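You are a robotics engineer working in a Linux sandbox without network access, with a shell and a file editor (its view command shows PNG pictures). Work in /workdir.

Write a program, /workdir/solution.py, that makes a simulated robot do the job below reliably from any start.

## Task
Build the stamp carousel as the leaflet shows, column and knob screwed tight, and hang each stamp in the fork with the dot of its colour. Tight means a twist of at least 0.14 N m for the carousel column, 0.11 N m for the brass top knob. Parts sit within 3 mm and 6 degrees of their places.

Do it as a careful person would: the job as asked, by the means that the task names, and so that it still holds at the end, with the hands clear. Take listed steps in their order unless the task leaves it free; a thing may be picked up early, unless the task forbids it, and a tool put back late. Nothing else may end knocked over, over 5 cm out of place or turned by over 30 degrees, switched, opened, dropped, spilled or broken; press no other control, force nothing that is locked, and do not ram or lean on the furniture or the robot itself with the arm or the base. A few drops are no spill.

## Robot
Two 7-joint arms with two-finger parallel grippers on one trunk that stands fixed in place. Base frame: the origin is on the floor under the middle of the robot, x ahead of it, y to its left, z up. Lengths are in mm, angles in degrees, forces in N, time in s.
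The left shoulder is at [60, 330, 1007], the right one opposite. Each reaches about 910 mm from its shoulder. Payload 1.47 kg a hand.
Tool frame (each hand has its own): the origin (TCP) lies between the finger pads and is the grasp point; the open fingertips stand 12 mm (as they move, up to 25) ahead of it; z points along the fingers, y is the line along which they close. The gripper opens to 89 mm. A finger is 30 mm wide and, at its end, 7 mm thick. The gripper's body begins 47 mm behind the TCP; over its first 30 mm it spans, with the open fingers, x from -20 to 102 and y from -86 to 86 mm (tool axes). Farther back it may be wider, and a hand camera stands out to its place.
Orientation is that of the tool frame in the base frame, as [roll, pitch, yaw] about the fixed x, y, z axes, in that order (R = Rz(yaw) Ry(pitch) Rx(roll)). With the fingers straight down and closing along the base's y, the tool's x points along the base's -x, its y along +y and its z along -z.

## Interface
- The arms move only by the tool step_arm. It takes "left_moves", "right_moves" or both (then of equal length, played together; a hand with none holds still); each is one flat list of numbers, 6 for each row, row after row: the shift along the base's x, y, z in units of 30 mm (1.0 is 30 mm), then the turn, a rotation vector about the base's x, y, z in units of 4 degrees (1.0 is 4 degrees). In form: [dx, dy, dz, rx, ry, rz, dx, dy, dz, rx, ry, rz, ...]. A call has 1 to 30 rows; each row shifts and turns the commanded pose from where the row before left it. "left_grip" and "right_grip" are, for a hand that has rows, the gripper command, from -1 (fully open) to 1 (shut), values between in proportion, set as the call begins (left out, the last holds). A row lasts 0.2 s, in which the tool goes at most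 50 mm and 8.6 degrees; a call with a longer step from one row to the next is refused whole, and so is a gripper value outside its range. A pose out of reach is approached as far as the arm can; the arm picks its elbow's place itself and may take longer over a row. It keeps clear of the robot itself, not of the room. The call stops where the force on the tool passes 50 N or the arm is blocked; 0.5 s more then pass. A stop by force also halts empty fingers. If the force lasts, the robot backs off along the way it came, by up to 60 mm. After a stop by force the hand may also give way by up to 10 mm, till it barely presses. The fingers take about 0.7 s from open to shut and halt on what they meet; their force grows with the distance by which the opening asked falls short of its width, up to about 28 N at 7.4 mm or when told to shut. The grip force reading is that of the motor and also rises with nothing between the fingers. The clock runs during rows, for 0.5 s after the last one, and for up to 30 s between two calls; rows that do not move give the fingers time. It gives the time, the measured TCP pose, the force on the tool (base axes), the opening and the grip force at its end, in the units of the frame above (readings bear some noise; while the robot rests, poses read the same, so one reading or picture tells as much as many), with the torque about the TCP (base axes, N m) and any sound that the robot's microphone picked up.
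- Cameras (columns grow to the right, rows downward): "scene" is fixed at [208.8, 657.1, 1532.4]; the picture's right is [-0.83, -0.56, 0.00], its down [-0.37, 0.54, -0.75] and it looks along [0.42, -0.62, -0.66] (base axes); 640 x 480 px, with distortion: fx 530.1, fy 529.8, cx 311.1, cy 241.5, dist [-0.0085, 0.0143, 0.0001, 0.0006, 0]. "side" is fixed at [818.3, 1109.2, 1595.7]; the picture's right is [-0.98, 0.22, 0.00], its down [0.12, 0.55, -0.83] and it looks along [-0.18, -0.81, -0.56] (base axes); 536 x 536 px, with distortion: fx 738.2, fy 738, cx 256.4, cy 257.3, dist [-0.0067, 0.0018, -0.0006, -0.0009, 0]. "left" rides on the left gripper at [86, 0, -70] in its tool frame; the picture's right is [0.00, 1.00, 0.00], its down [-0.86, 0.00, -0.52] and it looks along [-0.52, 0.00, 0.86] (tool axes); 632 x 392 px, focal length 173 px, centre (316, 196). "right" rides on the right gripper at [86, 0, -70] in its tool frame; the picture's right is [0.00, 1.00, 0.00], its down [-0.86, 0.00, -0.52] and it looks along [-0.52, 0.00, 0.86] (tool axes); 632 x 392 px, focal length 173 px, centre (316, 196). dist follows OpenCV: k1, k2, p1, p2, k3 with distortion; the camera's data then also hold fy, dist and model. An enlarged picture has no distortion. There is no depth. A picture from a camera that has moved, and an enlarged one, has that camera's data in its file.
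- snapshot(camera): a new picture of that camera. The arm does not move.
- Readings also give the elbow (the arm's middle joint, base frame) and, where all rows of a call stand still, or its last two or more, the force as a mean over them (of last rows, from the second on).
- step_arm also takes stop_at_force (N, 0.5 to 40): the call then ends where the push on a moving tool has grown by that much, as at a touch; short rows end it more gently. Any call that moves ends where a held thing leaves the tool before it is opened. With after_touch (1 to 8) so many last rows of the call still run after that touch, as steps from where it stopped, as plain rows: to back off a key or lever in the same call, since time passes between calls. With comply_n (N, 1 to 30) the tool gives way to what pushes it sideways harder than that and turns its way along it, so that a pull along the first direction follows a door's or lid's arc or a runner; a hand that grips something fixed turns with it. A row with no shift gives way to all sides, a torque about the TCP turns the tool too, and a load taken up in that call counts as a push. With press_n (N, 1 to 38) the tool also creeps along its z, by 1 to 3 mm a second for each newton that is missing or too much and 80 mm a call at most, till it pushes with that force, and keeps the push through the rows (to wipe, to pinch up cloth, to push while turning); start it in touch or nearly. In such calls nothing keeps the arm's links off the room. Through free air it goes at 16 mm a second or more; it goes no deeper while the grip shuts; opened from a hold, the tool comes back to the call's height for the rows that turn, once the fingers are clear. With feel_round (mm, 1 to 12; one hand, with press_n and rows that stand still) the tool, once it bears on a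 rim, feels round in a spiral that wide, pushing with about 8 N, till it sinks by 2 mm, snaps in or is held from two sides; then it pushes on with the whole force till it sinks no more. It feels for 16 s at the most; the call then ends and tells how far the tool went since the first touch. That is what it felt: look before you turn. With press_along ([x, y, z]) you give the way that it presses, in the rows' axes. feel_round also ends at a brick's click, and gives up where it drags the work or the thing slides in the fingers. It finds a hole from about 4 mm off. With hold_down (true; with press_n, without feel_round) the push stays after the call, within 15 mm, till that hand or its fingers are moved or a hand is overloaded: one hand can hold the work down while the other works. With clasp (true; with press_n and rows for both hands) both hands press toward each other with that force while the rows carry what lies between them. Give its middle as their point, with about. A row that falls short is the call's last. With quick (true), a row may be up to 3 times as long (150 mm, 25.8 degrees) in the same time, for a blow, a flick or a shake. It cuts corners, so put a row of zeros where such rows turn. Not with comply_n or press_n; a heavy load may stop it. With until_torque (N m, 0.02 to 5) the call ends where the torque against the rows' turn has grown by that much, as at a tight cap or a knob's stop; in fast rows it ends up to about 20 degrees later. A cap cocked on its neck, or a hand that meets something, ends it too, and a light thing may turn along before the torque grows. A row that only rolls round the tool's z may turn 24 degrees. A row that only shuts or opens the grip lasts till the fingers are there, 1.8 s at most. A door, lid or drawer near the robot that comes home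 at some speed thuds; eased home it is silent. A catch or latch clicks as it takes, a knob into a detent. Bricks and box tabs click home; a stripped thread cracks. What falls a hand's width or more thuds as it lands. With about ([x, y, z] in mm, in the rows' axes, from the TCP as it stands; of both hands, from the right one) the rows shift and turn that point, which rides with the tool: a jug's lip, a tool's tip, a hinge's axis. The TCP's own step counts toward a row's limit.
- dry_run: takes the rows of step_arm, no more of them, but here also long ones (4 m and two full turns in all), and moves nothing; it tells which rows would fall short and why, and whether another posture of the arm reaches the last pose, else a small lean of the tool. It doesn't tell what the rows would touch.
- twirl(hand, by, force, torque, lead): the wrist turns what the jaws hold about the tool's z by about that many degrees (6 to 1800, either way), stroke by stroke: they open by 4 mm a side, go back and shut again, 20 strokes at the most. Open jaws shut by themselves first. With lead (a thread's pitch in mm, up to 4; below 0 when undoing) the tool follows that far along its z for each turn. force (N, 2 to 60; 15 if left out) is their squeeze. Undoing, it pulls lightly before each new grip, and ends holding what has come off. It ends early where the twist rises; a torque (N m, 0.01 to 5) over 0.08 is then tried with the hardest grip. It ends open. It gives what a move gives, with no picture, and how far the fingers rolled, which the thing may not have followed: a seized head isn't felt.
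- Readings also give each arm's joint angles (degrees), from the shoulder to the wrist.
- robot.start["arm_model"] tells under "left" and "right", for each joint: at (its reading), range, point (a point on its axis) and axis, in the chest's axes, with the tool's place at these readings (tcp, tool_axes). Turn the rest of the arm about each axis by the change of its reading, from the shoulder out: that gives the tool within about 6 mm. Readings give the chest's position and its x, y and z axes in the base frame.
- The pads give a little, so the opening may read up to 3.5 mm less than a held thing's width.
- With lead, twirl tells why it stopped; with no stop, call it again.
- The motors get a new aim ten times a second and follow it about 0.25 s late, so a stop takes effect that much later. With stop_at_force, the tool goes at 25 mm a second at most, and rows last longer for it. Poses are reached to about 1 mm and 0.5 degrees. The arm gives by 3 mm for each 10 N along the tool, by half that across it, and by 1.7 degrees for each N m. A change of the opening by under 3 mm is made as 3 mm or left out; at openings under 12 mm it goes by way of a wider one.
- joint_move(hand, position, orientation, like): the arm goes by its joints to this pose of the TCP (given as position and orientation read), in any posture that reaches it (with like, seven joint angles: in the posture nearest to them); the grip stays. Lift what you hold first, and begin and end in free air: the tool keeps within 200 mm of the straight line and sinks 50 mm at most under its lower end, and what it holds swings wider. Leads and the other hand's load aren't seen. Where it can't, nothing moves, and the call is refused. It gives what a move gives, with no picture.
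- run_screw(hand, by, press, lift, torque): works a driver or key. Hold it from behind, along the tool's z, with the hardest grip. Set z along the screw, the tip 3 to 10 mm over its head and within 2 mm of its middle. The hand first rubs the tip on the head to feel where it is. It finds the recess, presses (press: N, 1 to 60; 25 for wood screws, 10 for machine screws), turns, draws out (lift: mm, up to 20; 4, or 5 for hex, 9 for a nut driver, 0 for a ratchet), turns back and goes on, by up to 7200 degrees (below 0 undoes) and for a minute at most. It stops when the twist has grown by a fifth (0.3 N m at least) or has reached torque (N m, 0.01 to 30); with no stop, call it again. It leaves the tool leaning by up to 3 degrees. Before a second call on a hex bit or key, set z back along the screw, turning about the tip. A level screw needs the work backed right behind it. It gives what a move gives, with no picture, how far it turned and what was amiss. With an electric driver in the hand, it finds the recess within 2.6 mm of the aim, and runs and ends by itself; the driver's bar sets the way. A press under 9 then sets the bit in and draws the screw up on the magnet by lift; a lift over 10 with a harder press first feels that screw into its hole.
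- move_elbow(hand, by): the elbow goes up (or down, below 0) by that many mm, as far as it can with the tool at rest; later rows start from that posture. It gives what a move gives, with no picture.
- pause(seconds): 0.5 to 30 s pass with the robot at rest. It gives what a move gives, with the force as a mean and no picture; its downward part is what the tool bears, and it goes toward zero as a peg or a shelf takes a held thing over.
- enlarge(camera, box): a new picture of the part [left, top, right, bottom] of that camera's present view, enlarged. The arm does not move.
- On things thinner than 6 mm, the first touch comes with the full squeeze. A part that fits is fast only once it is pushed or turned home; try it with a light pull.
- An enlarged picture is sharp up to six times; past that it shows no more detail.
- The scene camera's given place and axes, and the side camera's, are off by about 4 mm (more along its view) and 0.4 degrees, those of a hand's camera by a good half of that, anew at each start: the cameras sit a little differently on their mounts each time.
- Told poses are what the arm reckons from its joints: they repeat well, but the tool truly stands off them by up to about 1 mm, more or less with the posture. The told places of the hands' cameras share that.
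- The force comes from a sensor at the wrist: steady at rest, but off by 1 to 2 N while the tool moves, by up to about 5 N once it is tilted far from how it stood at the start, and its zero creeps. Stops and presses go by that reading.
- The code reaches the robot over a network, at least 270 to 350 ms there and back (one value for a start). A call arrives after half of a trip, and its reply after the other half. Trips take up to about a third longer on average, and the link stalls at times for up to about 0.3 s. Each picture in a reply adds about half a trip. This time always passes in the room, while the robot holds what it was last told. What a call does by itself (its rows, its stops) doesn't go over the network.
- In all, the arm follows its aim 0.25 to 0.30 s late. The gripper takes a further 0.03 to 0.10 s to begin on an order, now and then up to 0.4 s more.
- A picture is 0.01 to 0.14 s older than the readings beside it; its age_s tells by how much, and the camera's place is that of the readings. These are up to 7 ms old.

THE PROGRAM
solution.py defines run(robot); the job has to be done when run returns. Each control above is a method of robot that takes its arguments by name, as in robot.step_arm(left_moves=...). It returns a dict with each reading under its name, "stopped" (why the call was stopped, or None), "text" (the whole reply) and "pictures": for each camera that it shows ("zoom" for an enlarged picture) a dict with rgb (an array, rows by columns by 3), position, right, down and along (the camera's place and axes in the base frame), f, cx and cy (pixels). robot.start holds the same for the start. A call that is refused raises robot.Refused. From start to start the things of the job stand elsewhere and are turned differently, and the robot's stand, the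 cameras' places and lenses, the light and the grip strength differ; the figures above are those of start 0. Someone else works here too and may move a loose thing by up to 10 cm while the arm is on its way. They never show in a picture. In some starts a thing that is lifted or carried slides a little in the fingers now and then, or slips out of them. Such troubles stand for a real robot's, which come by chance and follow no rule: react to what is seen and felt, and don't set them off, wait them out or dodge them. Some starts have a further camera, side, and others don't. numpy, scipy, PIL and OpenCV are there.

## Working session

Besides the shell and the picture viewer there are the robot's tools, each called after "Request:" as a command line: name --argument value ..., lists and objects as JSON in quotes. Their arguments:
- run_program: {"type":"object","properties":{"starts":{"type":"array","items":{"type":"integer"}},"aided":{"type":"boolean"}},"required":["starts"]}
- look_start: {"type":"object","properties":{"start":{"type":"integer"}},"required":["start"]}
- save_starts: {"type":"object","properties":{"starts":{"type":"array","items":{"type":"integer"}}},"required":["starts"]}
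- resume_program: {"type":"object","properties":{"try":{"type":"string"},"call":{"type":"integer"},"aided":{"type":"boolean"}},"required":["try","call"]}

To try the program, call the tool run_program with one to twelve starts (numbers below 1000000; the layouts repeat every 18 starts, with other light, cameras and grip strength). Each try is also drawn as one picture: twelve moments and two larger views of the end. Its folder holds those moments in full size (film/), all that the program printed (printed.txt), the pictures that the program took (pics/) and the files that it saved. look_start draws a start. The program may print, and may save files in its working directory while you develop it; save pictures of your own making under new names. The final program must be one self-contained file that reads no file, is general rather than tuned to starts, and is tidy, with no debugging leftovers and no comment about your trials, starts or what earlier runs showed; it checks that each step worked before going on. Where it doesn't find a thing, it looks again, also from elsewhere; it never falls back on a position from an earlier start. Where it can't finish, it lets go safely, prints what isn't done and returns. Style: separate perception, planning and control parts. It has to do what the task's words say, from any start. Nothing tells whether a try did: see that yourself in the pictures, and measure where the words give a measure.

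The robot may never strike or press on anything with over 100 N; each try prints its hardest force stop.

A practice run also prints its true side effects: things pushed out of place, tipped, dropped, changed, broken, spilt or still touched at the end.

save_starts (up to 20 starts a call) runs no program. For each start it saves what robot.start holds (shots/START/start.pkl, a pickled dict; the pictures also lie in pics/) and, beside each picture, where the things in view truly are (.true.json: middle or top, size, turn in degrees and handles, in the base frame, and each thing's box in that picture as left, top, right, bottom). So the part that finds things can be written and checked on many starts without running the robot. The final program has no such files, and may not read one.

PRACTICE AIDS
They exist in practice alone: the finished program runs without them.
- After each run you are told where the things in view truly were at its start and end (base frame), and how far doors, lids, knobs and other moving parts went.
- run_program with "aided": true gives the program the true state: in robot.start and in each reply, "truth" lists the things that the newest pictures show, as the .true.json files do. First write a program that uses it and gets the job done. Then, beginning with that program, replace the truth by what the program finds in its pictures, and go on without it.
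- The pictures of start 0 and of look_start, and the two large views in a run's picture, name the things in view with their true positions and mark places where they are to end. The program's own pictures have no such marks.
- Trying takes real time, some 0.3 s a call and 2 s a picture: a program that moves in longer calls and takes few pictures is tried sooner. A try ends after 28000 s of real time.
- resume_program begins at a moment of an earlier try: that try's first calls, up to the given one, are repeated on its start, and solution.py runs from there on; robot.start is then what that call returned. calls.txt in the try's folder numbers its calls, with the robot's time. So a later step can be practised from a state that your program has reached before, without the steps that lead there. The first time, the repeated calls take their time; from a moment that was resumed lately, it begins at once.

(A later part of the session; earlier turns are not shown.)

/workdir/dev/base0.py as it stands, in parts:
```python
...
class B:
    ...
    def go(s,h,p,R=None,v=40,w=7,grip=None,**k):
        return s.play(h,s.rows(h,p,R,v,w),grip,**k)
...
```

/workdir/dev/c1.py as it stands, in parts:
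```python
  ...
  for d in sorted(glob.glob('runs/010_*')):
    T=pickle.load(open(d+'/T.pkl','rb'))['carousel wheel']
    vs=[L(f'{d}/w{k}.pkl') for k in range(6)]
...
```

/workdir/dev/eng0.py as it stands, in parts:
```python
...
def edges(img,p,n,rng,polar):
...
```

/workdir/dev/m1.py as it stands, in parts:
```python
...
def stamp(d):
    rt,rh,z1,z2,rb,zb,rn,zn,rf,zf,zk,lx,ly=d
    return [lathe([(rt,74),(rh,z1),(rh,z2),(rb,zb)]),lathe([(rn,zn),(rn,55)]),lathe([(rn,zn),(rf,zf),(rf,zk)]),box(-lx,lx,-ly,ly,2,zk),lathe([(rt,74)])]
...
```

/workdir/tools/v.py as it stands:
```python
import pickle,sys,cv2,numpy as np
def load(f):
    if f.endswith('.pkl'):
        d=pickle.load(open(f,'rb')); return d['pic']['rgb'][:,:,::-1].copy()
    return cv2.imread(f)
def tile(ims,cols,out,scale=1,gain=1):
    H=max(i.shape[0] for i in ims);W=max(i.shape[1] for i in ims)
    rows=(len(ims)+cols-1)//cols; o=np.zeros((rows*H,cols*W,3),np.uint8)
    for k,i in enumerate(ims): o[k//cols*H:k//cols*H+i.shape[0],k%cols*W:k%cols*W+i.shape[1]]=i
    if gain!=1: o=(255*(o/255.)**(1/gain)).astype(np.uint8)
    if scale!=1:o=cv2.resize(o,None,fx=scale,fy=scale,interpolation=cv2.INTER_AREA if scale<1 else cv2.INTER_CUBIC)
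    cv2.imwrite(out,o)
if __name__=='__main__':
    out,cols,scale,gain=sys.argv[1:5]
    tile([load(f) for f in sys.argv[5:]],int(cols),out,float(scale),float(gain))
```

View /workdir/view/a.png

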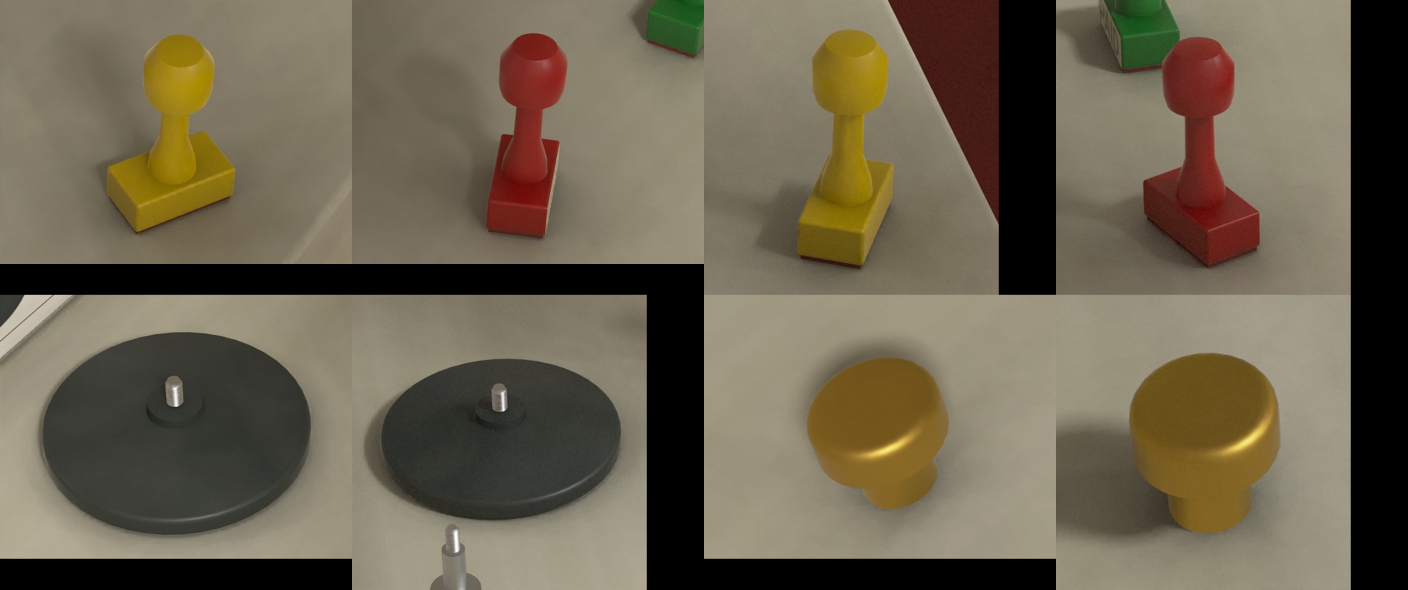

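```bash
mkdir -p /workdir/src && cd /workdir && cat > src/p1_models.py <<'E'
"""Builds the stamp carousel: column on foot, wheel on column, knob on top, six stamps in their forks.

Lengths are in mm and angles in degrees. The file has five parts: models, perception, planning,
control and the job. A hand's pose is q = (x, y, z, azimuth, tilt): the tool's x points toward the
azimuth, the fingers lean that way by the tilt, and the line along which they close stays level.
"""
import itertools
from functools import lru_cache

import cv2
import numpy as np
from scipy.optimize import linear_sum_assignment
from scipy.spatial.transform import Rotation

# ======================================================================================
# Models: frames, solids, the parts and the hand
# ======================================================================================

TABLE = 800.0
WORK_AREA = (330.0, 940.0, -620.0, 620.0)
SHOULDERS = {"left": np.array([60.0, 330.0, 1007.0]), "right": np.array([60.0, -330.0, 1007.0])}
COLOURS = ("red", "yellow", "green", "blue", "purple", "black")

COLUMN_SEAT, WHEEL_SEAT, KNOB_SEAT = 24.0, 130.0, 152.0    # heights over the foot's underside
PLATE = 3.0                                                # thickness of the wheel
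DOT_RING, FORK_RING = 32.0, 56.6                           # radii on the wheel
STAMP_HANG = 54.0                                          # height of a stamp's head underside
LEAFLET_LEAN = 34.0
FINGERTIP = 25.5                                           # ahead of the TCP, fingers near shut


class Trouble(Exception):
    """A step did not work out; it may be tried again."""


def wrap(angle):
    return (np.asarray(angle) + 180.0) % 360.0 - 180.0


def heading(angle):
    return np.array([np.cos(np.radians(angle)), np.sin(np.radians(angle)), 0.0])


def frame(place=(0, 0, 0), yaw=0.0, pitch=0.0, roll=0.0):
    result = np.eye(4)
    result[:3, :3] = Rotation.from_euler("xyz", [roll, pitch, yaw], degrees=True).as_matrix()
    result[:3, 3] = place
    return result


def nudge(step):
    """The frame for a shift (three numbers) and a rotation vector (three more)."""
    result = np.eye(4)
    result[:3, :3] = Rotation.from_rotvec(step[3:6], degrees=True).as_matrix()
    result[:3, 3] = step[:3]
    return result


def inverse(pose):
    return np.linalg.inv(pose)


def carry(pose, points):
    """Points moved by a frame, or by each of a stack of frames."""
    shift = pose[..., None, :3, 3] if pose.ndim > 2 else pose[:3, 3]
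    return np.asarray(points, float) @ np.swapaxes(pose[..., :3, :3], -1, -2) + shift


def yaw_of(pose):
    return float(np.degrees(np.arctan2(-pose[0, 1], pose[1, 1])))


def lean_of(pose):
    return float(np.degrees(np.arccos(np.clip(pose[2, 2], -1, 1))))


def tool_frame(q):
    q = np.asarray(q, float)
    ca, sa = np.cos(np.radians(q[..., 3])), np.sin(np.radians(q[..., 3]))
    ct, st = np.cos(np.radians(q[..., 4])), np.sin(np.radians(q[..., 4]))
    zero = np.zeros_like(ca)
    rows = [[ct * ca, sa, st * ca, q[..., 0]], [ct * sa, -ca, st * sa, q[..., 1]],
            [st, zero, -ct, q[..., 2]], [zero, zero, zero, zero + 1]]
    return np.stack([np.stack(row, -1) for row in rows], -2)


def tool_pose(tool):
    azimuth = np.degrees(np.arctan2(tool[0, 1], -tool[1, 1]))
    return np.r_[tool[:3, 3], azimuth, np.degrees(np.arctan2(tool[2, 0], -tool[2, 2]))]


def shifted(q, shift):
    return np.asarray(q, float) + np.r_[shift, 0.0, 0.0]


def raised(q, height):
    return shifted(q, (0.0, 0.0, height))


class Solid:
    """A convex piece: its corners give the outline, a box or cylinder round it the distance."""

    def __init__(self, corners, is_round):
        self.corners, self.is_round = np.asarray(corners, float), is_round
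        low, high = self.corners.min(0), self.corners.max(0)
        self.middle, self.half = (low + high) / 2, (high - low) / 2

    def distance(self, points):
        gap = np.abs(points - self.middle)
        if self.is_round:
            gap = np.stack([np.hypot(gap[..., 0], gap[..., 1]), gap[..., 2]], -1) - self.half[1:]
        else:
            gap = gap - self.half
        return np.linalg.norm(np.maximum(gap, 0), axis=-1) + np.minimum(gap.max(-1), 0)

    def skin(self, step):
        """Points spread over the surface, about a step apart."""
        axes = [np.linspace(-h, h, int(np.ceil(2 * h / step)) + 1) for h in self.half]
        points = np.stack(np.meshgrid(*axes), -1).reshape(-1, 3)
        points = points[(np.abs(points) > self.half - 1e-6).any(1)]
        if self.is_round:
            radius = np.maximum(np.hypot(points[:, 0], points[:, 1]), 1e-6)
            points[:, :2] *= np.minimum(1, self.half[0] / radius)[:, None]
        return points + self.middle


def turned(*profile, at=(0, 0, 0)):
    """A solid of revolution through these (radius, height) points."""
    count = 4 * int(4 * np.sqrt(max(r for r, _ in profile)))
    angles = np.linspace(0, 2 * np.pi, count, endpoint=False)
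    rings = [np.c_[r * np.cos(angles), r * np.sin(angles), np.full(count, z)] for r, z in profile]
    return Solid(np.concatenate(rings) + at, True)


def block(xs, ys, zs):
    return Solid(list(itertools.product(xs, ys, zs)), False)


class Part:
    """A thing of the job: its shape, how it is gripped, and where it is believed to be."""

    def __init__(self, name, paint, solids, grip_height=0.0, lowest_tip=0.0, width=0.0, yaws=(0,)):
        self.name, self.paint, self.solids = name, paint, solids
        self.grip_height, self.lowest_tip, self.width = grip_height, lowest_tip, width
        self.yaws = yaws            # the turns about its axis at which it looks different
        self.marks = solids         # what is measured for an exact pose
        self.skin = np.concatenate([solid.skin(11.0) for solid in solids[:4]])
        self.height = max(solid.corners[:, 2].max() for solid in solids)
        self.radius = max(np.hypot(*solid.corners[:, :2].T).max() for solid in solids)
        self.pose = None
        self.mounted = False
        self.label = 0.0            # stamps: evidence that the label is on the -y face of the pose

    @property
    def place(self):
        return self.pose[:3, 3]


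def make_stamp(colour):
    solids = [block((-20, 20), (-10.5, 10.5), (2.5, 17)), turned((8.3, 17), (8.3, 20), (4.75, 32)),
              turned((4.75, 32), (4.75, 54)), turned((10.8, 54), (12, 58), (12, 68), (8, 74))]
    return Part(colour + " stamp", colour, solids, 63.0, 56.5, 24.0, range(0, 180, 15))


def make_wheel():
    wheel = Part("wheel", "grey", [turned((75, 0), (75, PLATE)), turned((13, PLATE), (13, 21))],
                 13.0, 5.0, 26.0, range(0, 60, 6))
    wheel.marks = [turned((6.05, PLATE), at=DOT_RING * heading(60 * k)) for k in range(6)]
    return wheel


def make_foot():
    solids = [turned((64, 0), (64, 9), (62, 11), (13, 19)), turned((13, 19), (13, 24)),
              turned((4, 24), (4, 38))]
    foot = Part("foot", "black", solids, 22.0, 19.0, 26.0)
    foot.marks = solids[:1]
    return foot


def make_column():
    solids = [turned((11, 0), (11, 106)), turned((5, 106), (5, 128)), turned((3, 128), (3, 139))]
    return Part("column", "steel", solids, 93.0, 80.0, 22.0)


def make_knob():
    solids = [turned((8, 0), (8, 15)), turned((14, 15), (14, 25), (12.3, 26.6))]
    return Part("knob", "brass", solids, 20.0, 5.0, 28.0)


def make_leaflet():
    """Its frame stands at the middle of the lower edge, with z up the leaning sheet."""
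    sheet = block((0, 2), np.linspace(-210, 210, 9), np.linspace(0, 320, 9))
    return Part("leaflet", "grey", [sheet], yaws=range(-12, 13, 2))


CAMERA_MOUNT = np.array([[0, -0.8559, -0.5172, 86], [1, 0, 0, 0], [0, -0.5172, 0.8559, -70], [0, 0, 0, 1]])
PICTURE = (632, 392)
FOCAL = 173.3


@lru_cache(maxsize=None)
def finger_solids(opening):
    """Fingers, linkage and palm in the tool frame, at an opening in whole mm."""
    tip = np.interp(opening, (22, 40, 60, 89), (FINGERTIP, 24.5, 21.5, 13))
    solids = [block((-20, 20), (-52, 52), (-80, -47))]
    for side in (-1, 1):
        inner = side * opening / 2
        solids += [block((-14, 14), (inner, inner + side * 7), (tip - 16, tip)),
                   block((-15, 15), (inner, inner + side * 13), (tip - 40, tip - 16)),
                   block((-16, 16), (inner, inner + side * 22), (tip - 58, tip - 40)),
                   block((-16, 16), (inner, inner + side * 42), (-80, tip - 58))]
    return solids


@lru_cache(maxsize=None)
def hand_skin(opening):
    """Points on the whole hand in the tool frame: fingers, body, camera with its stalk, wrist."""
    bulk = [block((-29, 29), (-52, 52), (-110, -80)), block((-38, 38), (-52, 52), (-150, -110)),
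            block((66, 106), (-24, 24), (-92, -47)), block((38, 80), (-10, 10), (-135, -85)),
            block((-64, -38), (-22, 22), (-155, -100)), turned((50, -290), (50, -150))]
    return np.concatenate([solid.skin(12.0) for solid in finger_solids(opening)]
                          + [solid.skin(20.0) for solid in bulk])


class Scene:
    """All that is believed about the things on the table."""

    def __init__(self):
        self.leaflet, self.foot, self.column = make_leaflet(), make_foot(), make_column()
        self.wheel, self.knob = make_wheel(), make_knob()
        self.stamps = [make_stamp(colour) for colour in COLOURS]
        self.parts = [self.leaflet, self.foot, self.wheel, *self.stamps, self.knob, self.column]
        self.forks = {}     # colour: direction of its fork in the wheel's frame

    def placed(self, without=()):
        return [part for part in self.parts if part.pose is not None and part not in without]

    def seat(self, part):
        """Where a part belongs on the carousel."""
        if part in self.stamps:
            fork = self.forks[part.paint]
            spot = FORK_RING * heading(fork) + (0, 0, PLATE - STAMP_HANG)
            return self.wheel.pose @ frame(spot, fork + 90)
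        height = {self.column: COLUMN_SEAT, self.wheel: WHEEL_SEAT, self.knob: KNOB_SEAT}[part]
        return frame(self.foot.place + (0, 0, height))

E
cat > src/p2_perception.py <<'E'

# ======================================================================================
# Perception: the parts' outlines are matched with the hand cameras' pictures
# ======================================================================================

# Log(red / green), log(blue / green) and log brightness, each as a difference from the table's.
PAINTS = {"red": (1.59, 0.03, -1.0), "yellow": (0.2, -1.96, -0.6), "green": (-1.03, -0.84, -1.0),
          "blue": (-0.42, 1.18, -0.8), "purple": (0.52, 1.16, -0.65), "black": (-0.05, 0.1, -1.2),
          "brass": (0.32, -1.02, -0.7)}


def ramp(value, zero, one):
    return np.clip((value - zero) / (one - zero), 0, 1)


def sample(image, pixels):
    """The image's values at these (column, row) positions."""
    flat = pixels.reshape(-1, 2).astype(np.float32)
    count = len(flat)
    grid = np.concatenate([flat, np.zeros((1024 - count % 1024, 2), np.float32)]).reshape(-1, 1024, 2)
    values = cv2.remap(image, grid, None, cv2.INTER_LINEAR, borderMode=cv2.BORDER_REPLICATE)
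    return values.reshape(-1, *image.shape[2:])[:count].reshape(pixels.shape[:-1] + image.shape[2:])


class Camera:
    """What is learnt about a hand camera: its error on the mount, and the table's colour in it."""

    def __init__(self):
        self.error = np.eye(4)
        self.table_tint = np.zeros(3, np.float32)


class View:
    """The geometry of what a hand camera sees from one pose."""

    def __init__(self, camera, tool, opening, load=None):
        self.camera, self.tool, self.opening, self.load = camera, tool, int(round(opening)), load
        self.size, self.focal, self.centre = PICTURE, FOCAL, np.array(PICTURE) / 2

    @property
    def eye(self):
        return self.tool @ CAMERA_MOUNT @ self.camera.error

    def project(self, points, eye=None):
        local = carry(inverse(self.eye if eye is None else eye), points)
        return local[..., :2] / np.maximum(local[..., 2:], 1.0) * self.focal + self.centre - 0.5

    def scale(self, points):
        """Pixels for each mm at these points."""
        return self.focal / np.maximum(carry(inverse(self.eye), points)[..., 2], 20.0)

    def cover(self, scene, subject):
        """For each pixel, the height below which the subject may be hidden by something else."""
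        shapes = [(np.inf, carry(self.tool, solid.corners)) for solid in finger_solids(self.opening)]
        if self.load and self.load[0] is not subject:
            part, grasp = self.load
            shapes += [(np.inf, carry(self.tool @ grasp, solid.corners)) for solid in part.solids]
        for part in scene.placed(without=[subject]):
            corners = [carry(part.pose, solid.corners) for solid in part.solids]
            shapes += [(points[:, 2].max(), points) for points in corners]
        heights = np.zeros(self.size[::-1], np.float32)
        for top, points in sorted(shapes, key=lambda shape: shape[0]):
            points = points[carry(inverse(self.eye), points)[:, 2] > 10]
            if len(points) > 2:
                hull = cv2.convexHull(self.project(points).round().astype(np.int32))
                cv2.fillConvexPoly(heights, hull, float(min(top, 5000.0)))
        rim = 2 * int(1 + self.focal / FOCAL) + 1
        heights = cv2.dilate(heights, np.ones((rim, rim), np.uint8))
        heights[:3], heights[-3:], heights[:, :3], heights[:, -3:] = (5000.0,) * 4
        return heights

    def shows(self, cover, points):
        return sample(cover, self.project(points)) < points[..., 2] + 2.0


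class Picture(View):
    """A view with its image."""

    def __init__(self, camera, data, opening, load=None):
        left, _, right = np.linalg.svd(np.array([data["right"], data["down"], data["along"]], float).T)
        eye = np.eye(4)
        eye[:3, :3], eye[:3, 3] = left @ right, data["position"]
        super().__init__(camera, eye @ inverse(CAMERA_MOUNT), opening, load)
        self.size, self.focal = data["rgb"].shape[1::-1], data["f"]
        self.centre = np.array([data["cx"], data["cy"]], float)
        self.image = cv2.GaussianBlur(data["rgb"].astype(np.float32), (0, 0), 0.9)
        logs = np.log(self.image + 6)
        self.tints = np.dstack([logs[..., 0] - logs[..., 1], logs[..., 2] - logs[..., 1], logs.mean(2)])
        self.likenesses = {}

    def likeness(self, paint):
        """How well each pixel agrees with a paint, from 0 to 1."""
        if paint not in self.likenesses:
            red, blue, light = np.moveaxis(self.tints - self.camera.table_tint, 2, 0)
            chroma = np.hypot(red, blue)
            if paint == "black":
                like = ramp(light, -0.45, -0.85) * ramp(chroma, 0.5, 0.3)
            elif paint == "grey":
                like = ramp(blue, 0.03, 0.08) * ramp(chroma, 0.4, 0.25) * ramp(light, -0.9, -0.6)
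            elif paint == "steel":
                like = ramp(chroma, 0.35, 0.2) * ramp(light, -1.3, -0.9)
            elif paint == "any":
                like = np.ones_like(red)
            else:
                tint = PAINTS[paint]
                off = np.abs(wrap(np.degrees(np.arctan2(blue, red) - np.arctan2(tint[1], tint[0]))))
                spread = 6 if paint in ("yellow", "brass") else 12
                like = ramp(off, 2 * spread, spread) * ramp(chroma / np.hypot(*tint[:2]), 0.2, 0.45)
            self.likenesses[paint] = like.astype(np.float32)
        return self.likenesses[paint]


def learn_table_tint(pictures):
    """The table fills most of the middle of the work area, so the median there is its colour."""
    grid = np.stack(np.meshgrid(np.arange(520, 700, 6), np.arange(-300, 400, 6), TABLE), -1).reshape(-1, 3)
    tints = []
    for picture in pictures:
        pixels = picture.project(grid)
        tints.append(sample(picture.tints, pixels[((pixels > 0) & (pixels < picture.size)).all(1)]))
    pictures[0].camera.table_tint = np.median(np.concatenate(tints), 0)


def outline(view, solids, pose, spacing):
    """Points of the part along its outline (own frame), and the outward normals in the picture."""
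    eye = inverse(view.eye) @ pose
    corners = [solid.corners[carry(eye, solid.corners)[:, 2] > 20] for solid in solids]
    rings = []
    for points in corners:
        if len(points) > 2:
            pixels = view.project(carry(pose, points))
            order = cv2.convexHull(pixels.astype(np.float32), returnPoints=False).ravel()
            along = np.roll(pixels[order], -1, 0) - pixels[order]
            length = np.linalg.norm(along, axis=1) + 1e-9
            rings.append((points[order], pixels[order], np.c_[along[:, 1], -along[:, 0]] / length[:, None], length))
    found, normals = [np.zeros((0, 3))], [np.zeros((0, 2))]
    for points, _, normal, length in rings:
        length = length / view.scale(carry(pose, points)).mean()
        walked = np.r_[0, np.cumsum(length)]
        stops = np.arange(spacing / 2, min(walked[-1], 4000), spacing)
        side = np.searchsorted(walked, stops) - 1
        share = ((stops - walked[side]) / length[side])[:, None]
        rim = points[side] * (1 - share) + np.roll(points, -1, 0)[side] * share
        pixels, free = view.project(carry(pose, rim)), np.ones(len(rim), bool)
        for other, their_pixels, their_normal, _ in rings:
            if other is not points and len(rim):
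                free &= (pixels @ their_normal.T - (their_pixels * their_normal).sum(1)).max(1) > 1
        found.append(rim[free])
        normals.append(normal[side][free])
    return np.concatenate(found), np.concatenate(normals)


class Look:
    """Some pictures, prepared for finding and measuring one part in them."""

    def __init__(self, scene, part, pictures):
        self.part, self.pictures = part, pictures
        self.covers = [picture.cover(scene, part) for picture in pictures]

    def __iter__(self):
        return zip(self.pictures, self.covers)

    def match(self, pose, shifts=np.zeros((1, 3)), slack=2.0, marks=False):
        """For the pose moved by each shift: the share of its outline that is an edge of its paint."""
        part = self.part
        solids, paint = self.features(marks)
        total, count = np.zeros(len(shifts)), np.zeros(len(shifts))
        for picture, cover in self:
            rim, normals = outline(picture, solids, pose, 3.0 if marks else 3.0 + part.radius / 12)
            if not len(rim):
                continue
            points = carry(pose, rim) + shifts[:, None]
            pixels = picture.project(points)
            step = np.maximum(slack * picture.scale(carry(pose, rim)), 1.5)[:, None] * normals
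            inner, outer = sample(picture.image, pixels - step), sample(picture.image, pixels + step)
            contrast = np.linalg.norm(inner - outer, axis=-1) / np.exp(picture.camera.table_tint[2])
            like = picture.likeness(paint)
            edge = ramp(contrast, 0.04, 0.2) * sample(like, pixels - step)
            if paint not in ("steel", "any"):
                edge *= 1 - 0.8 * sample(like, pixels + step)
            seen = sample(cover, pixels) < points[..., 2] + 2.0
            total += (edge * seen).sum(1)
            count += seen.sum(1)
        return total / (count + 10)

    def features(self, marks):
        part = self.part
        if marks and part.name == "wheel":
            return part.marks, "any"
        return (part.marks if marks else part.solids), part.paint

    def painted(self, points):
        """For each point: in what share of the pictures that show it there is the part's paint."""
        total, count = np.zeros(len(points)), np.zeros(len(points))
        for picture, cover in self:
            seen = picture.shows(cover, points)
            total += seen * sample(picture.likeness(self.part.paint), picture.project(points))
            count += seen
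        return total / np.maximum(count, 1)

    def search(self, stances, area, step, core):
        """The best (score, pose) for the part in one of these stances with its origin in the area."""
        best, cell = (0.0, None), 90.0
        offsets = np.arange(-cell / 2, cell / 2, step)
        shifts = np.stack(np.meshgrid(offsets, offsets, 0.0), -1).reshape(-1, 3)
        for x in np.arange(area[0], area[1], cell) + cell / 2:
            for y in np.arange(area[2], area[3], cell) + cell / 2:
                within = shifts[(shifts[:, 0] + x <= area[1]) & (shifts[:, 1] + y <= area[3])]
                for stance in stances:
                    pose = frame((x, y, 0)) @ stance
                    likely = within[self.painted(carry(pose, core) + within) > 0.45]
                    if len(likely):
                        scores = self.match(pose, likely, max(2.0, 0.75 * step))
                        if scores.max() > best[0]:
                            best = (scores.max(), frame(likely[scores.argmax()]) @ pose)
        return best

    def fit(self, pose, doubt, basis=None, reach=4.0, mount=None):
        """Pull the outline onto the edges. Doubt: how far each of the six motions of the basis may go.

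        With mount (the same six for the camera), the camera's error is fitted along and kept."""
        basis = frame(pose[:3, 3]) if basis is None else basis
        doubt = np.r_[doubt, np.zeros(6) if mount is None else mount]
        free = np.flatnonzero(doubt)
        camera, error = self.pictures[0].camera, self.pictures[0].camera.error
        solids, paint = self.features(True)
        motion = np.zeros(12)

        def moved(by):
            return basis @ nudge(by[:6]) @ inverse(basis) @ pose

        def across(picture, rim, normals, by):
            eye = picture.eye if mount is None else picture.tool @ CAMERA_MOUNT @ error @ nudge(by[6:])
            return (picture.project(carry(moved(by), rim), eye) * normals).sum(1)

        for span in np.geomspace(reach, min(reach, 0.8), 6):
            slopes, misses, weights = [np.zeros((0, len(free)))], [[]], [[]]
            for picture, cover in self:
                rim, normals = outline(picture, solids, moved(motion), 1.5 + self.part.radius / 60)
                seen = picture.shows(cover, carry(moved(motion), rim))
                if seen.sum() < 5:
                    continue
                rim, normals = rim[seen], normals[seen]
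                points = carry(moved(motion), rim)
                scale = picture.scale(points)
                miss, weight = nearest_edges(picture, paint, picture.project(points), normals, span * scale)
                now = across(picture, rim, normals, motion)
                slope = [across(picture, rim, normals, motion + 0.01 * np.eye(12)[k]) - now for k in free]
                slopes.append(np.array(slope).T / 0.01 / scale[:, None])
                misses.append(miss / scale)
                weights.append(weight)
            slope, miss, weight = np.concatenate(slopes), np.concatenate(misses), np.concatenate(weights)
            change, prior = np.zeros(len(free)), 1 / doubt[free] ** 2
            for _ in range(6):
                trust = weight / (1 + ((miss - slope @ change) / (span / 4)) ** 2) / 0.5 ** 2
                change = np.linalg.solve(slope.T @ (slope * trust[:, None]) + np.diag(prior),
                                         slope.T @ (trust * miss) - prior * motion[free])
            motion[free] += change
            if mount is not None:
                camera.error = error @ nudge(motion[6:])
        return moved(motion)


def nearest_edges(picture, paint, pixels, normals, spans):
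    """Along each normal: how many pixels off the likeliest edge lies, and a weight for it."""
    spans = np.maximum(spans, 2.0)
    ticks = np.linspace(-1.5, 1.5, 37)
    line = pixels[:, None] + (spans[:, None] * ticks)[..., None] * normals[:, None]
    aside = 1.5 * np.c_[-normals[:, 1], normals[:, 0]][:, None]
    profile = sum(sample(picture.image, line + k * aside) for k in (-1, 0, 1)) / 3
    jump = np.linalg.norm(profile[:, 6:] - profile[:, :-6], axis=2) / np.exp(picture.camera.table_tint[2])
    like = sample(picture.likeness(paint), line - 1.5 * normals[:, None])[:, :-6]
    ticks = ticks[3:-3]
    peaks = (jump[:, 1:-1] >= jump[:, :-2]) & (jump[:, 1:-1] >= jump[:, 2:])
    merit = (np.sqrt(jump) * (0.15 + like) * np.exp(-ticks ** 2))[:, 1:-1] * peaks
    best, rows = merit.argmax(1) + 1, np.arange(len(pixels))
    before, peak, after = jump[rows, best - 1], jump[rows, best], jump[rows, best + 1]
    between = np.clip(0.5 * (before - after) / np.minimum(before - 2 * peak + after, -1e-9), -1, 1)
    weight = ramp(peak, 0.01, 0.1) * (0.15 + 0.85 * like[rows, best]) * peaks.any(1)
    return (ticks[best] + between * (ticks[1] - ticks[0])) * spans, weight


def around(place, radius):
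    return place[0] - radius, place[0] + radius, place[1] - radius, place[1] + radius


def grid(radius, step):
    ticks = np.arange(-radius, radius + step / 2, step)
    return np.stack(np.meshgrid(ticks, ticks, 0.0), -1).reshape(-1, 3)


def best_turn(look, pose, yaws, shifts, slack=2.0, marks=False):
    """The best (score, pose) among these turns about the upright and these shifts."""
    options = []
    for yaw in yaws:
        turn = frame(pose[:3, 3], yaw) @ frame(-pose[:3, 3]) @ pose
        scores = look.match(turn, shifts, slack, marks)
        options.append((scores.max(), frame(shifts[scores.argmax()]) @ turn))
    return max(options, key=lambda option: option[0])


def find_leaflet(scene, pictures):
    look = Look(scene, scene.leaflet, pictures)
    stances = [frame((0, 0, TABLE), yaw, LEAFLET_LEAN) for yaw in (-6, -3, 0, 3, 6)]
    score, pose = look.search(stances, (600, 950, -400, 400), 10.0, (0, 0, 6))
    if score < 0.3:
        return None
    _, pose = best_turn(look, pose, np.arange(-3, 3.1, 0.75), grid(10, 2.5), 3.0)
    return look.fit(pose, (5, 5, 0, 0, 0, 2))


def find_upright(scene, part, pictures, area):
    """The (score, pose) of a part that stands on the table, measured as well as the pictures allow."""
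    look = Look(scene, part, pictures)
    is_disc = part in (scene.foot, scene.wheel)
    yaws = (0, 45, 90, 135) if part in scene.stamps else (0,)
    core = (45, 0, 3) if is_disc else (0, 0, part.grip_height)
    _, pose = look.search([frame((0, 0, TABLE), yaw) for yaw in yaws], area, 6.0 if is_disc else 3.0, core)
    if pose is None:
        return 0.0, None
    _, pose = best_turn(look, pose, part.yaws, grid(4.5, 1.5), marks=True)
    pose = look.fit(pose, (5, 5, 0, 0, 0, 10 if len(part.yaws) > 1 else 0), reach=6.0 if part is scene.foot else 3.0)
    return look.match(pose, marks=True)[0], pose


def label_evidence(scene, stamp, pictures, pose):
    """Above zero if the label is on the -y face of a stamp at this pose, below zero if on the other."""
    evidence = 0.0
    for picture, cover in Look(scene, stamp, pictures):
        for side in (-1, 1):
            face = carry(pose, [(x, 10.5 * side, z) for x in np.linspace(-14, 14, 9) for z in (7, 10, 13)])
            sight = picture.eye[:3, 3] - face.mean(0)
            facing = side * pose[:3, 1] @ sight / np.linalg.norm(sight)
            seen = picture.shows(cover, face)
            painted = sample(picture.likeness(stamp.paint), picture.project(face))
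            evidence += side * ramp(facing, 0.25, 0.5) * np.mean(seen * (2 * painted - 1.2))
    return float(evidence)


def read_dots(scene, pictures):
    """Which colour belongs to which fork, and the worst misfit of a dot's colour."""
    wheel, tints = scene.wheel, []
    look = Look(scene, wheel, pictures)
    for k in range(6):
        spot = carry(wheel.pose, DOT_RING * heading(60 * k) + grid(2, 2) + (0, 0, PLATE))
        seen = [sample(picture.tints, picture.project(spot))[picture.shows(cover, spot)]
                - picture.camera.table_tint for picture, cover in look]
        seen = np.concatenate(seen)
        tints.append(np.median(seen, 0) if len(seen) else np.zeros(3))
    misfit = np.linalg.norm((np.array(tints)[:, None] - [PAINTS[c] for c in COLOURS]) * (1, 1, 0.4), axis=2)
    dots, colours = linear_sum_assignment(misfit ** 2)
    return {COLOURS[c]: 60.0 * k for k, c in zip(dots, colours)}, misfit[dots, colours].max()

E
cat > dev/off.py <<'E'
import sys,glob,pickle,time,importlib.util
sys.path[:0]=['tools']
src=''.join(open(f).read() for f in sorted(glob.glob('/workdir/src/p*.py')))
exec(compile(src,'sol','exec'),globals())
from v import tile
np.set_printoptions(precision=2,suppress=True,linewidth=200)
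TN={'leaflet':'stamp carousel leaflet','foot':'iron carousel foot','wheel':'carousel wheel','column':'carousel column','knob':'brass top knob'}
def tname(p): return TN.get(p.name,p.name.replace('stamp','office stamp'))
def LP(f,cam,hand):
    d=pickle.load(open(f,'rb')); p=Picture(cam,d['pic'],d['state'][hand+'_width']); p.rgb=d['pic']['rgb']; return p
def draw(pic,items,gain=1.4,cover=None):
    im=(255*(pic.rgb[:,:,::-1]/255.)**(1/gain)).astype(np.uint8).copy()
    if cover is not None: im[cover>4000]=im[cover>4000]//2+np.array([0,0,90],np.uint8)
    for solids,pose in items:
        rim,_=outline(pic,solids,pose,3.0)
        for p in pic.project(carry(pose,rim)): cv2.circle(im,(int(p[0]*16),int(p[1]*16)),10,(0,255,0),-1,cv2.LINE_AA,4)
    return im
E
cat > dev/t1.py <<'E'
exec(open('dev/off.py').read())
cal=pickle.load(open('dev/cal.pkl','rb')); ims=[]
for d in sorted(glob.glob('runs/010_*'))[:int(sys.argv[1])]:
    T=pickle.load(open(d+'/T.pkl','rb')); cams={h:Camera() for h in('left','right')}
    cams['left'].error=nudge(cal[d][:6])
    P=[LP(f'{d}/sv_{h}{y}.pkl',cams[h],h) for h,y in(('left',330),('left',60),('right',-60),('right',-330))]
    learn_table_tint(P[:2]); learn_table_tint(P[2:])
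    S=Scene(); t=time.time(); S.leaflet.pose=find_leaflet(S,P); tl=T[tname(S.leaflet)]
    print(d[-2:],'leaflet',S.leaflet.place-tl['centre'],yaw_of(S.leaflet.pose)-tl['yaw']-90,'%.1fs'%(time.time()-t))
    s,S.foot.pose=find_upright(S,S.foot,P,WORK_AREA)
    S.foot.pose=Look(S,S.foot,P[:2]).fit(S.foot.pose,(5,5,0,0,0,0))
    Look(S,S.foot,P[2:]).fit(S.foot.pose,(0,0,0,0,0,0),reach=8,mount=[3,3,3,.25,.25,.25])
    o=''
    for p in S.parts[1:]:
        t=time.time(); s,p.pose=find_upright(S,p,P,WORK_AREA); tr=T[tname(p)]
        e=np.linalg.norm(p.place[:2]-tr['centre'][:2]); o+=' | %s %.2f %.1f'%(p.name[:3],s,e)
        if p in S.stamps:
            ev=label_evidence(S,p,P,p.pose); o+=' %.0f L%.1f'%(wrap(yaw_of(p.pose)+(180 if ev<0 else 0)-tr['yaw']),abs(ev))
        if p is S.wheel: o+=' %.0f %.2f'%((yaw_of(p.pose)-tr['yaw'])%60-30,read_dots(S,P)[1])
        if time.time()-t>4: o+=' %.0fs'%(time.time()-t)
    print(o)
    ims+=[draw(q,[(p.marks,p.pose) for p in S.parts],cover=q.cover(S,None)) for q in P]
tile(ims[:4],2,'view/a.png')
E
time python3 dev/t1.py 2
```

```text
18 leaflet [ -93.25    7.26 -133.  ] 0.051479306766069044 0.4s
 | foo 0.73 0.3 | whe 0.95 0.2 -0 0.79 | red 0.69 0.6 0 L0.3 | yel 0.60 0.7 1 L0.1 | gre 0.68 2.3 1 L0.0 | blu 0.57 0.8 1 L2.8 | pur 0.66 3.1 -3 L0.0 | bla 0.45 2.0 -1 L2.4 | kno 0.52 1.2 | col 0.90 1.0
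20 leaflet [ -93.87   -0.1  -133.  ] 0.743354799718773 0.3s
 | foo 0.77 0.7 | whe 0.97 2.1 -0 0.71 | red 0.85 2.1 1 L0.9 | yel 0.74 2.0 -1 L0.3 | gre 0.72 1.6 -0 L1.6 | blu 0.74 2.2 1 L0.0 | pur 0.57 2.9 -4 L0.4 | bla 0.47 2.1 2 L1.8 | kno 0.78 1.9 | col 0.79 2.0
real	0m15.200s
user	0m15.289s
sys	0m0.375s
```

View /workdir/view/a.png

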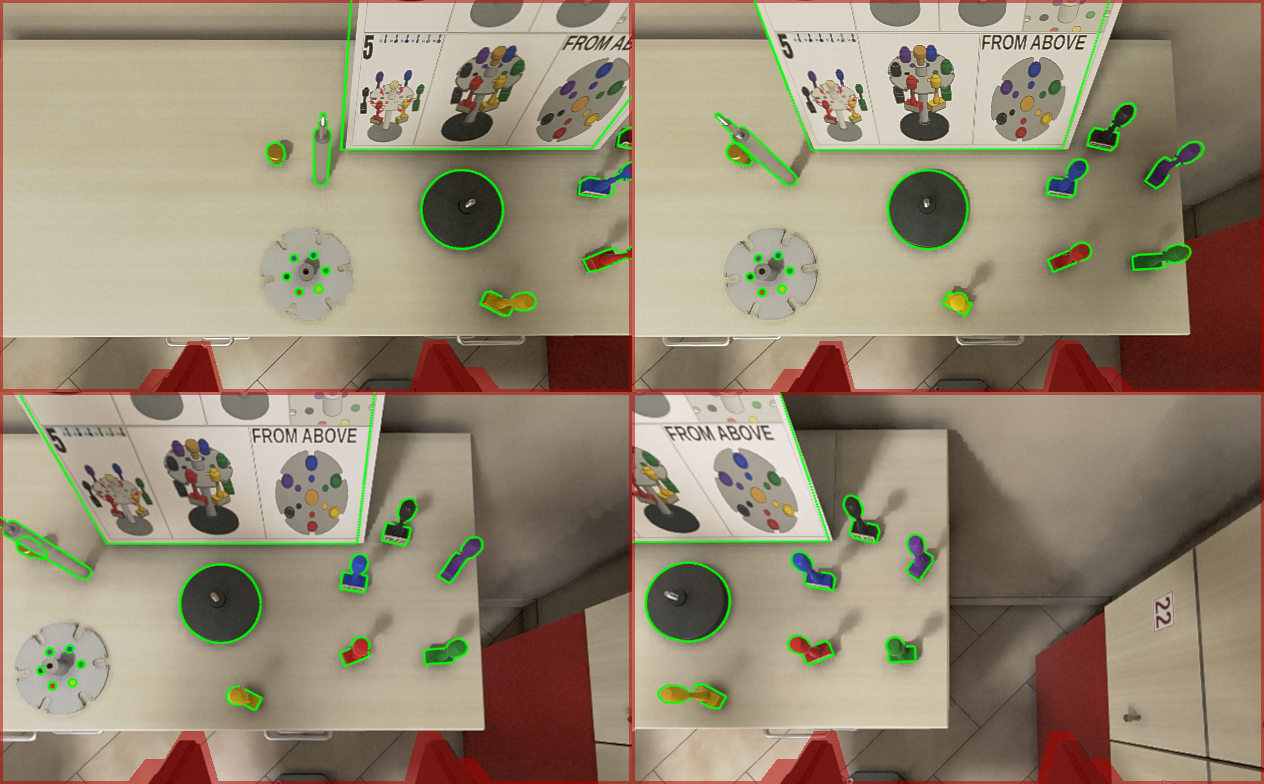

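```bash
cd /workdir; cat > dev/t2.py <<'E'
exec(open('dev/off.py').read())
cal=pickle.load(open('dev/cal.pkl','rb')); ims=[]
for d in sorted(glob.glob('runs/010_*')):
    T=pickle.load(open(d+'/T.pkl','rb')); cams={h:Camera() for h in('left','right')}
    cams['left'].error=nudge(cal[d][:6])
    P=[LP(f'{d}/sv_{h}{y}.pkl',cams[h],h) for h,y in(('left',330),('left',60),('right',-60),('right',-330))]
    learn_table_tint(P[:2]); learn_table_tint(P[2:])
    S=Scene(); tl=T[tname(S.leaflet)]; c=np.array(tl['centre']); lk=Look(S,S.leaflet,P[:2])
    p0=frame(c-93.5*heading(tl['yaw']+90)-[0,0,133],tl['yaw']+90,34)
    p=lk.fit(p0,(3,3,3,0,3,2),reach=4)
    q=find_leaflet(S,P)
    print(d[-2:],p[:3,3]-p0[:3,3],lean_of(p),lk.match(p0,slack=3),lk.match(p,slack=3),q[:3,3]-p0[:3,3],Look(S,S.leaflet,P).match(q,slack=3))
E
python3 dev/t2.py; time python3 dev/t1.py 12 | grep '|'
```

```text
18 [ 1.61 -1.35 -1.2 ] 35.34321325936024 [0.46] [0.41] [0.25 7.26 0.  ] [0.56]
20 [-5.16  1.16  4.  ] 30.40250786080876 [0.4] [0.61] [-0.38  1.53  0.  ] [0.47]
21 [ 3.11 -1.46 -3.67] 30.7094099179778 [0.36] [0.42] [ 0.83 -2.1   0.  ] [0.45]
22 [-0.16 -0.32 -1.37] 32.93033976586498 [0.39] [0.47] [0.23 8.85 0.  ] [0.44]
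23 [ 1.6  -3.24 -3.76] 30.906624406092778 [0.33] [0.45] [-0.58  5.57  0.  ] [0.47]
24 [-2.3   0.09  5.75] 29.904385485381756 [0.37] [0.61] [ 0.08 -4.26  0.  ] [0.49]
27 [ 0.46  3.95 -1.81] 31.270983421102873 [0.23] [0.38] [-1.34  5.04  0.  ] [0.4]
28 [ 1.82  2.54 -4.83] 30.36953768429995 [0.31] [0.39] [0.39 1.8  0.  ] [0.5]
31 [-0.65 -3.94 -0.09] 35.69593361792774 [0.46] [0.44] [-9.95 -3.15  0.  ] [0.5]
32 [-1.94  1.23  1.44] 34.05260892625544 [0.38] [0.38] [0.39 1.12 0.  ] [0.52]
33 [ 0.15  1.17 -1.87] 30.177063239814792 [0.38] [0.47] [0.49 1.39 0.  ] [0.53]
34 [-3.59  1.47  6.07] 33.834163648839436 [0.35] [0.51] [-2.26  4.5   0.  ] [0.36]
 | foo 0.73 0.3 | whe 0.95 0.2 -0 0.79 | red 0.69 0.6 0 L0.3 | yel 0.60 0.7 1 L0.1 | gre 0.68 2.3 1 L0.0 | blu 0.57 0.8 1 L2.8 | pur 0.66 3.1 -3 L0.0 | bla 0.45 2.0 -1 L2.4 | kno 0.52 1.2 | col 0.90 1.0
 | foo 0.77 0.7 | whe 0.97 2.1 -0 0.71 | red 0.85 2.1 1 L0.9 | yel 0.74 2.0 -1 L0.3 | gre 0.72 1.6 -0 L1.6 | blu 0.74 2.2 1 L0.0 | pur 0.57 2.9 -4 L0.4 | bla 0.47 2.1 2 L1.8 | kno 0.78 1.9 | col 0.79 2.0
 | foo 0.80 1.8 | whe 0.96 1.7 -0 0.87 | red 0.72 1.9 2 L1.5 | yel 0.64 1.8 4 L0.6 | gre 0.66 1.5 -7 L0.5 | blu 0.77 1.7 1 L0.8 | pur 0.66 1.1 -1 L0.4 | bla 0.51 1.9 1 L1.8 | kno 0.61 2.0 | col 0.94 1.8
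 | foo 0.62 0.9 | whe 0.96 1.1 1 0.88 | red 0.66 1.1 -1 L0.7 | yel 0.53 0.6 3 L0.1 | gre 0.65 1.1 -0 L0.2 | blu 0.64 1.7 0 L1.2 | pur 0.53 0.7 -7 L1.2 | bla 0.22 169.1 36 L0.0 | kno 0.74 0.6 | col 0.94 0.6
 | foo 0.76 1.1 | whe 0.97 0.8 0 0.95 | red 0.75 1.1 2 L0.8 | yel 0.50 0.8 4 L2.7 | gre 0.69 0.3 7 L0.9 | blu 0.73 0.4 -2 L0.0 | pur 0.66 1.0 -1 L0.4 | bla 0.66 1.4 1 L0.4 | kno 0.65 1.7 | col 0.80 0.6
 | foo 0.82 1.8 | whe 0.96 0.7 0 0.87 | red 0.57 0.6 -0 L0.6 | yel 0.53 0.8 5 L1.8 | gre 0.47 1.3 -1 L3.4 | blu 0.67 0.6 2 L2.1 | pur 0.80 1.2 0 L0.1 | bla 0.59 1.3 1 L0.6 | kno 0.71 1.3 | col 0.87 0.7
 | foo 0.65 1.0 | whe 0.97 1.2 0 1.04 | red 0.77 0.6 -178 L0.0 | yel 0.48 0.9 3 L2.8 | gre 0.66 0.7 3 L1.2 | blu 0.62 1.8 -1 L1.5 | pur 0.57 0.3 -0 L0.3 | bla 0.42 0.6 -2 L2.4 | kno 0.34 0.9 | col 0.72 1.5
 | foo 0.77 0.6 | whe 0.97 0.4 -1 0.74 | red 0.79 0.1 -0 L0.8 | yel 0.63 0.7 2 L1.2 | gre 0.84 0.8 -180 L0.0 | blu 0.86 0.9 -1 L0.4 | pur 0.80 0.3 1 L1.7 | bla 0.59 1.0 -1 L2.3 | kno 0.77 0.8 | col 0.84 0.3
 | foo 0.69 1.8 | whe 0.96 1.7 -0 0.84 | red 0.51 3.4 -4 L2.0 | yel 0.79 3.2 -0 L0.8 | gre 0.53 2.6 3 L1.5 | blu 0.82 1.8 0 L0.8 | pur 0.67 2.7 4 L1.8 | bla 0.70 3.1 3 L2.4 | kno 0.41 2.2 | col 0.92 1.8
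 | foo 0.77 0.3 | whe 0.96 1.1 -0 0.84 | red 0.57 1.4 5 L1.7 | yel 0.63 0.8 -5 L0.1 | gre 0.70 0.4 -0 L1.5 | blu 0.74 1.2 -5 L0.7 | pur 0.68 1.0 -1 L2.1 | bla 0.62 0.3 2 L1.3 | kno 0.55 0.6 | col 0.61 0.5
 | foo 0.74 1.5 | whe 0.96 1.1 0 0.98 | red 0.81 2.7 1 L0.4 | yel 0.69 1.8 -1 L0.3 | gre 0.77 2.3 -0 L0.3 | blu 0.82 2.1 -0 L0.9 | pur 0.60 2.4 -3 L2.4 | bla 0.65 2.1 -179 L0.0 | kno 0.65 0.7 | col 0.80 1.1
 | foo 0.74 0.9 | whe 0.96 0.7 0 0.87 | red 0.64 1.0 -1 L2.3 | yel 0.64 0.8 -1 L0.1 | gre 0.62 0.7 3 L1.2 | blu 0.88 0.4 1 L0.4 | pur 0.82 0.6 -1 L0.0 | bla 0.80 0.6 1 L1.6 | kno 0.83 0.1 | col 0.75 0.4
real	1m28.168s
user	1m29.373s
sys	0m0.736s
```

```bash
cd /workdir; sed -i 's/^LEAFLET_LEAN = 34.0/LEAFLET_LEAN = 30.0/; s/sheet = block((0, 2), np.linspace(-210, 210, 9), np.linspace(0, 320, 9))/sheet = block((0, 5), np.linspace(-210, 210, 9), np.linspace(0, 300, 9))/' src/p1_models.py; sed -i 's/stances = \[frame((0, 0, TABLE), yaw, LEAFLET_LEAN)/stances = [frame((0, 0, TABLE + 4), yaw, LEAFLET_LEAN)/' src/p2_perception.py
sed -i 's/93.5\*heading(tl\[.yaw.\]+90)-\[0,0,133\],tl\[.yaw.\]+90,34/96.5*heading(tl["yaw"]+90)-[0,0,129],tl["yaw"]+90,30/' dev/t2.py
cat >> dev/t2.py <<'E'
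    W=[LP(f'{d}/w{k}.pkl',cams['left'],'left') for k in range(1)]; tw=T['carousel wheel']; S.wheel.pose=frame([*tw['centre'][:2],800],tw['yaw']+30)
    for pics in(P,W):
      f,m=read_dots(S,pics); pic=pics[0 if pics is W else 1]
      if d[-2:] in('18','22','27','34'): print('    ',*[sample(pic.tints,pic.project(carry(S.wheel.pose,[32*heading(f[c])+[0,0,3]])))[0]-pic.camera.table_tint for c in COLOURS])
E
python3 dev/t2.py
```

```text
18 [-0.05 -0.21  1.74] 29.69912164302533 [0.75] [0.71] [ 0.1  -0.51  0.  ] [0.72]
     [ 1.39  0.13 -0.71] [ 0.08 -1.45 -0.2 ] [-0.99 -0.72 -0.86] [-0.38  1.17 -0.73] [ 0.49  1.18 -0.56] [-0.03  0.14 -1.35]
     [ 1.39  0.12 -0.77] [ 0.09 -1.69 -0.36] [-1.07 -0.78 -1.  ] [-0.46  1.25 -0.82] [ 0.48  1.17 -0.6 ] [-0.03  0.15 -1.26]
20 [-4.03  1.16  2.57] 30.49357654432149 [0.54] [0.55] [0.36 0.24 0.  ] [0.7]
21 [-0.15  1.27  3.8 ] 30.093077524459495 [0.56] [0.61] [1.29 0.38 0.  ] [0.65]
22 [ 0.88 -0.09 -0.11] 29.11987348493161 [0.72] [0.71] [ 0.38 -0.55  0.  ] [0.61]
     [ 1.26  0.18 -0.55] [ 0.13 -0.99 -0.04] [-0.8  -0.5  -0.67] [-0.31  1.01 -0.44] [ 0.3   0.95 -0.35] [-0.11  0.18 -0.94]
     [ 1.51  0.14 -0.69] [ 0.17 -1.77 -0.33] [-1.07 -0.73 -0.84] [-0.44  1.19 -0.5 ] [ 0.43  1.09 -0.38] [-0.08  0.16 -1.13]
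23 [-1.27  0.49  3.44] 30.330806415990576 [0.56] [0.61] [ 0.35 -0.43  0.  ] [0.72]
24 [ 0.31 -0.31  2.49] 30.079321593881254 [0.61] [0.63] [ 0.89 -0.91  0.  ] [0.64]
27 [-0.63  1.46  2.23] 30.26345575837376 [0.49] [0.42] [-0.21 -0.99  0.  ] [0.57]
     [ 1.15  0.12 -0.7 ] [ 0.09 -1.03 -0.12] [-0.73 -0.51 -0.82] [-0.28  1.08 -0.74] [ 0.31  0.91 -0.63] [-0.03  0.1  -1.41]
     [ 1.53  0.12 -0.98] [ 0.11 -1.62 -0.4 ] [-0.94 -0.68 -1.05] [-0.41  1.18 -0.97] [ 0.51  1.15 -0.85] [-0.    0.11 -1.72]
28 [-0.69 -1.38  2.44] 30.245905588782048 [0.55] [0.58] [ 0.84 -1.37  0.  ] [0.65]
31 [-0.84 -3.15  0.81] 30.08880129548679 [0.64] [0.75] [-0.59 -3.24  0.  ] [0.63]
32 [-2.88  0.21  4.45] 31.384758661794244 [0.55] [0.57] [ 1.96 -2.71  0.  ] [0.6]
33 [-1.8  -1.26  1.86] 30.10079185950843 [0.62] [0.65] [-0.82 -1.66  0.  ] [0.71]
34 [-0.46  0.11  1.76] 29.964889531024696 [0.62] [0.64] [-5.47  2.73  0.  ] [0.57]
     [ 1.37  0.13 -0.98] [ 0.19 -1.34 -0.22] [-0.94 -0.65 -0.89] [-0.36  1.14 -0.71] [ 0.38  1.03 -0.63] [-0.05  0.15 -1.42]
     [ 1.48  0.09 -1.03] [ 0.2  -1.77 -0.32] [-0.99 -0.71 -0.8 ] [-0.38  1.13 -0.62] [ 0.46  1.11 -0.66] [-0.04  0.12 -1.49]
```

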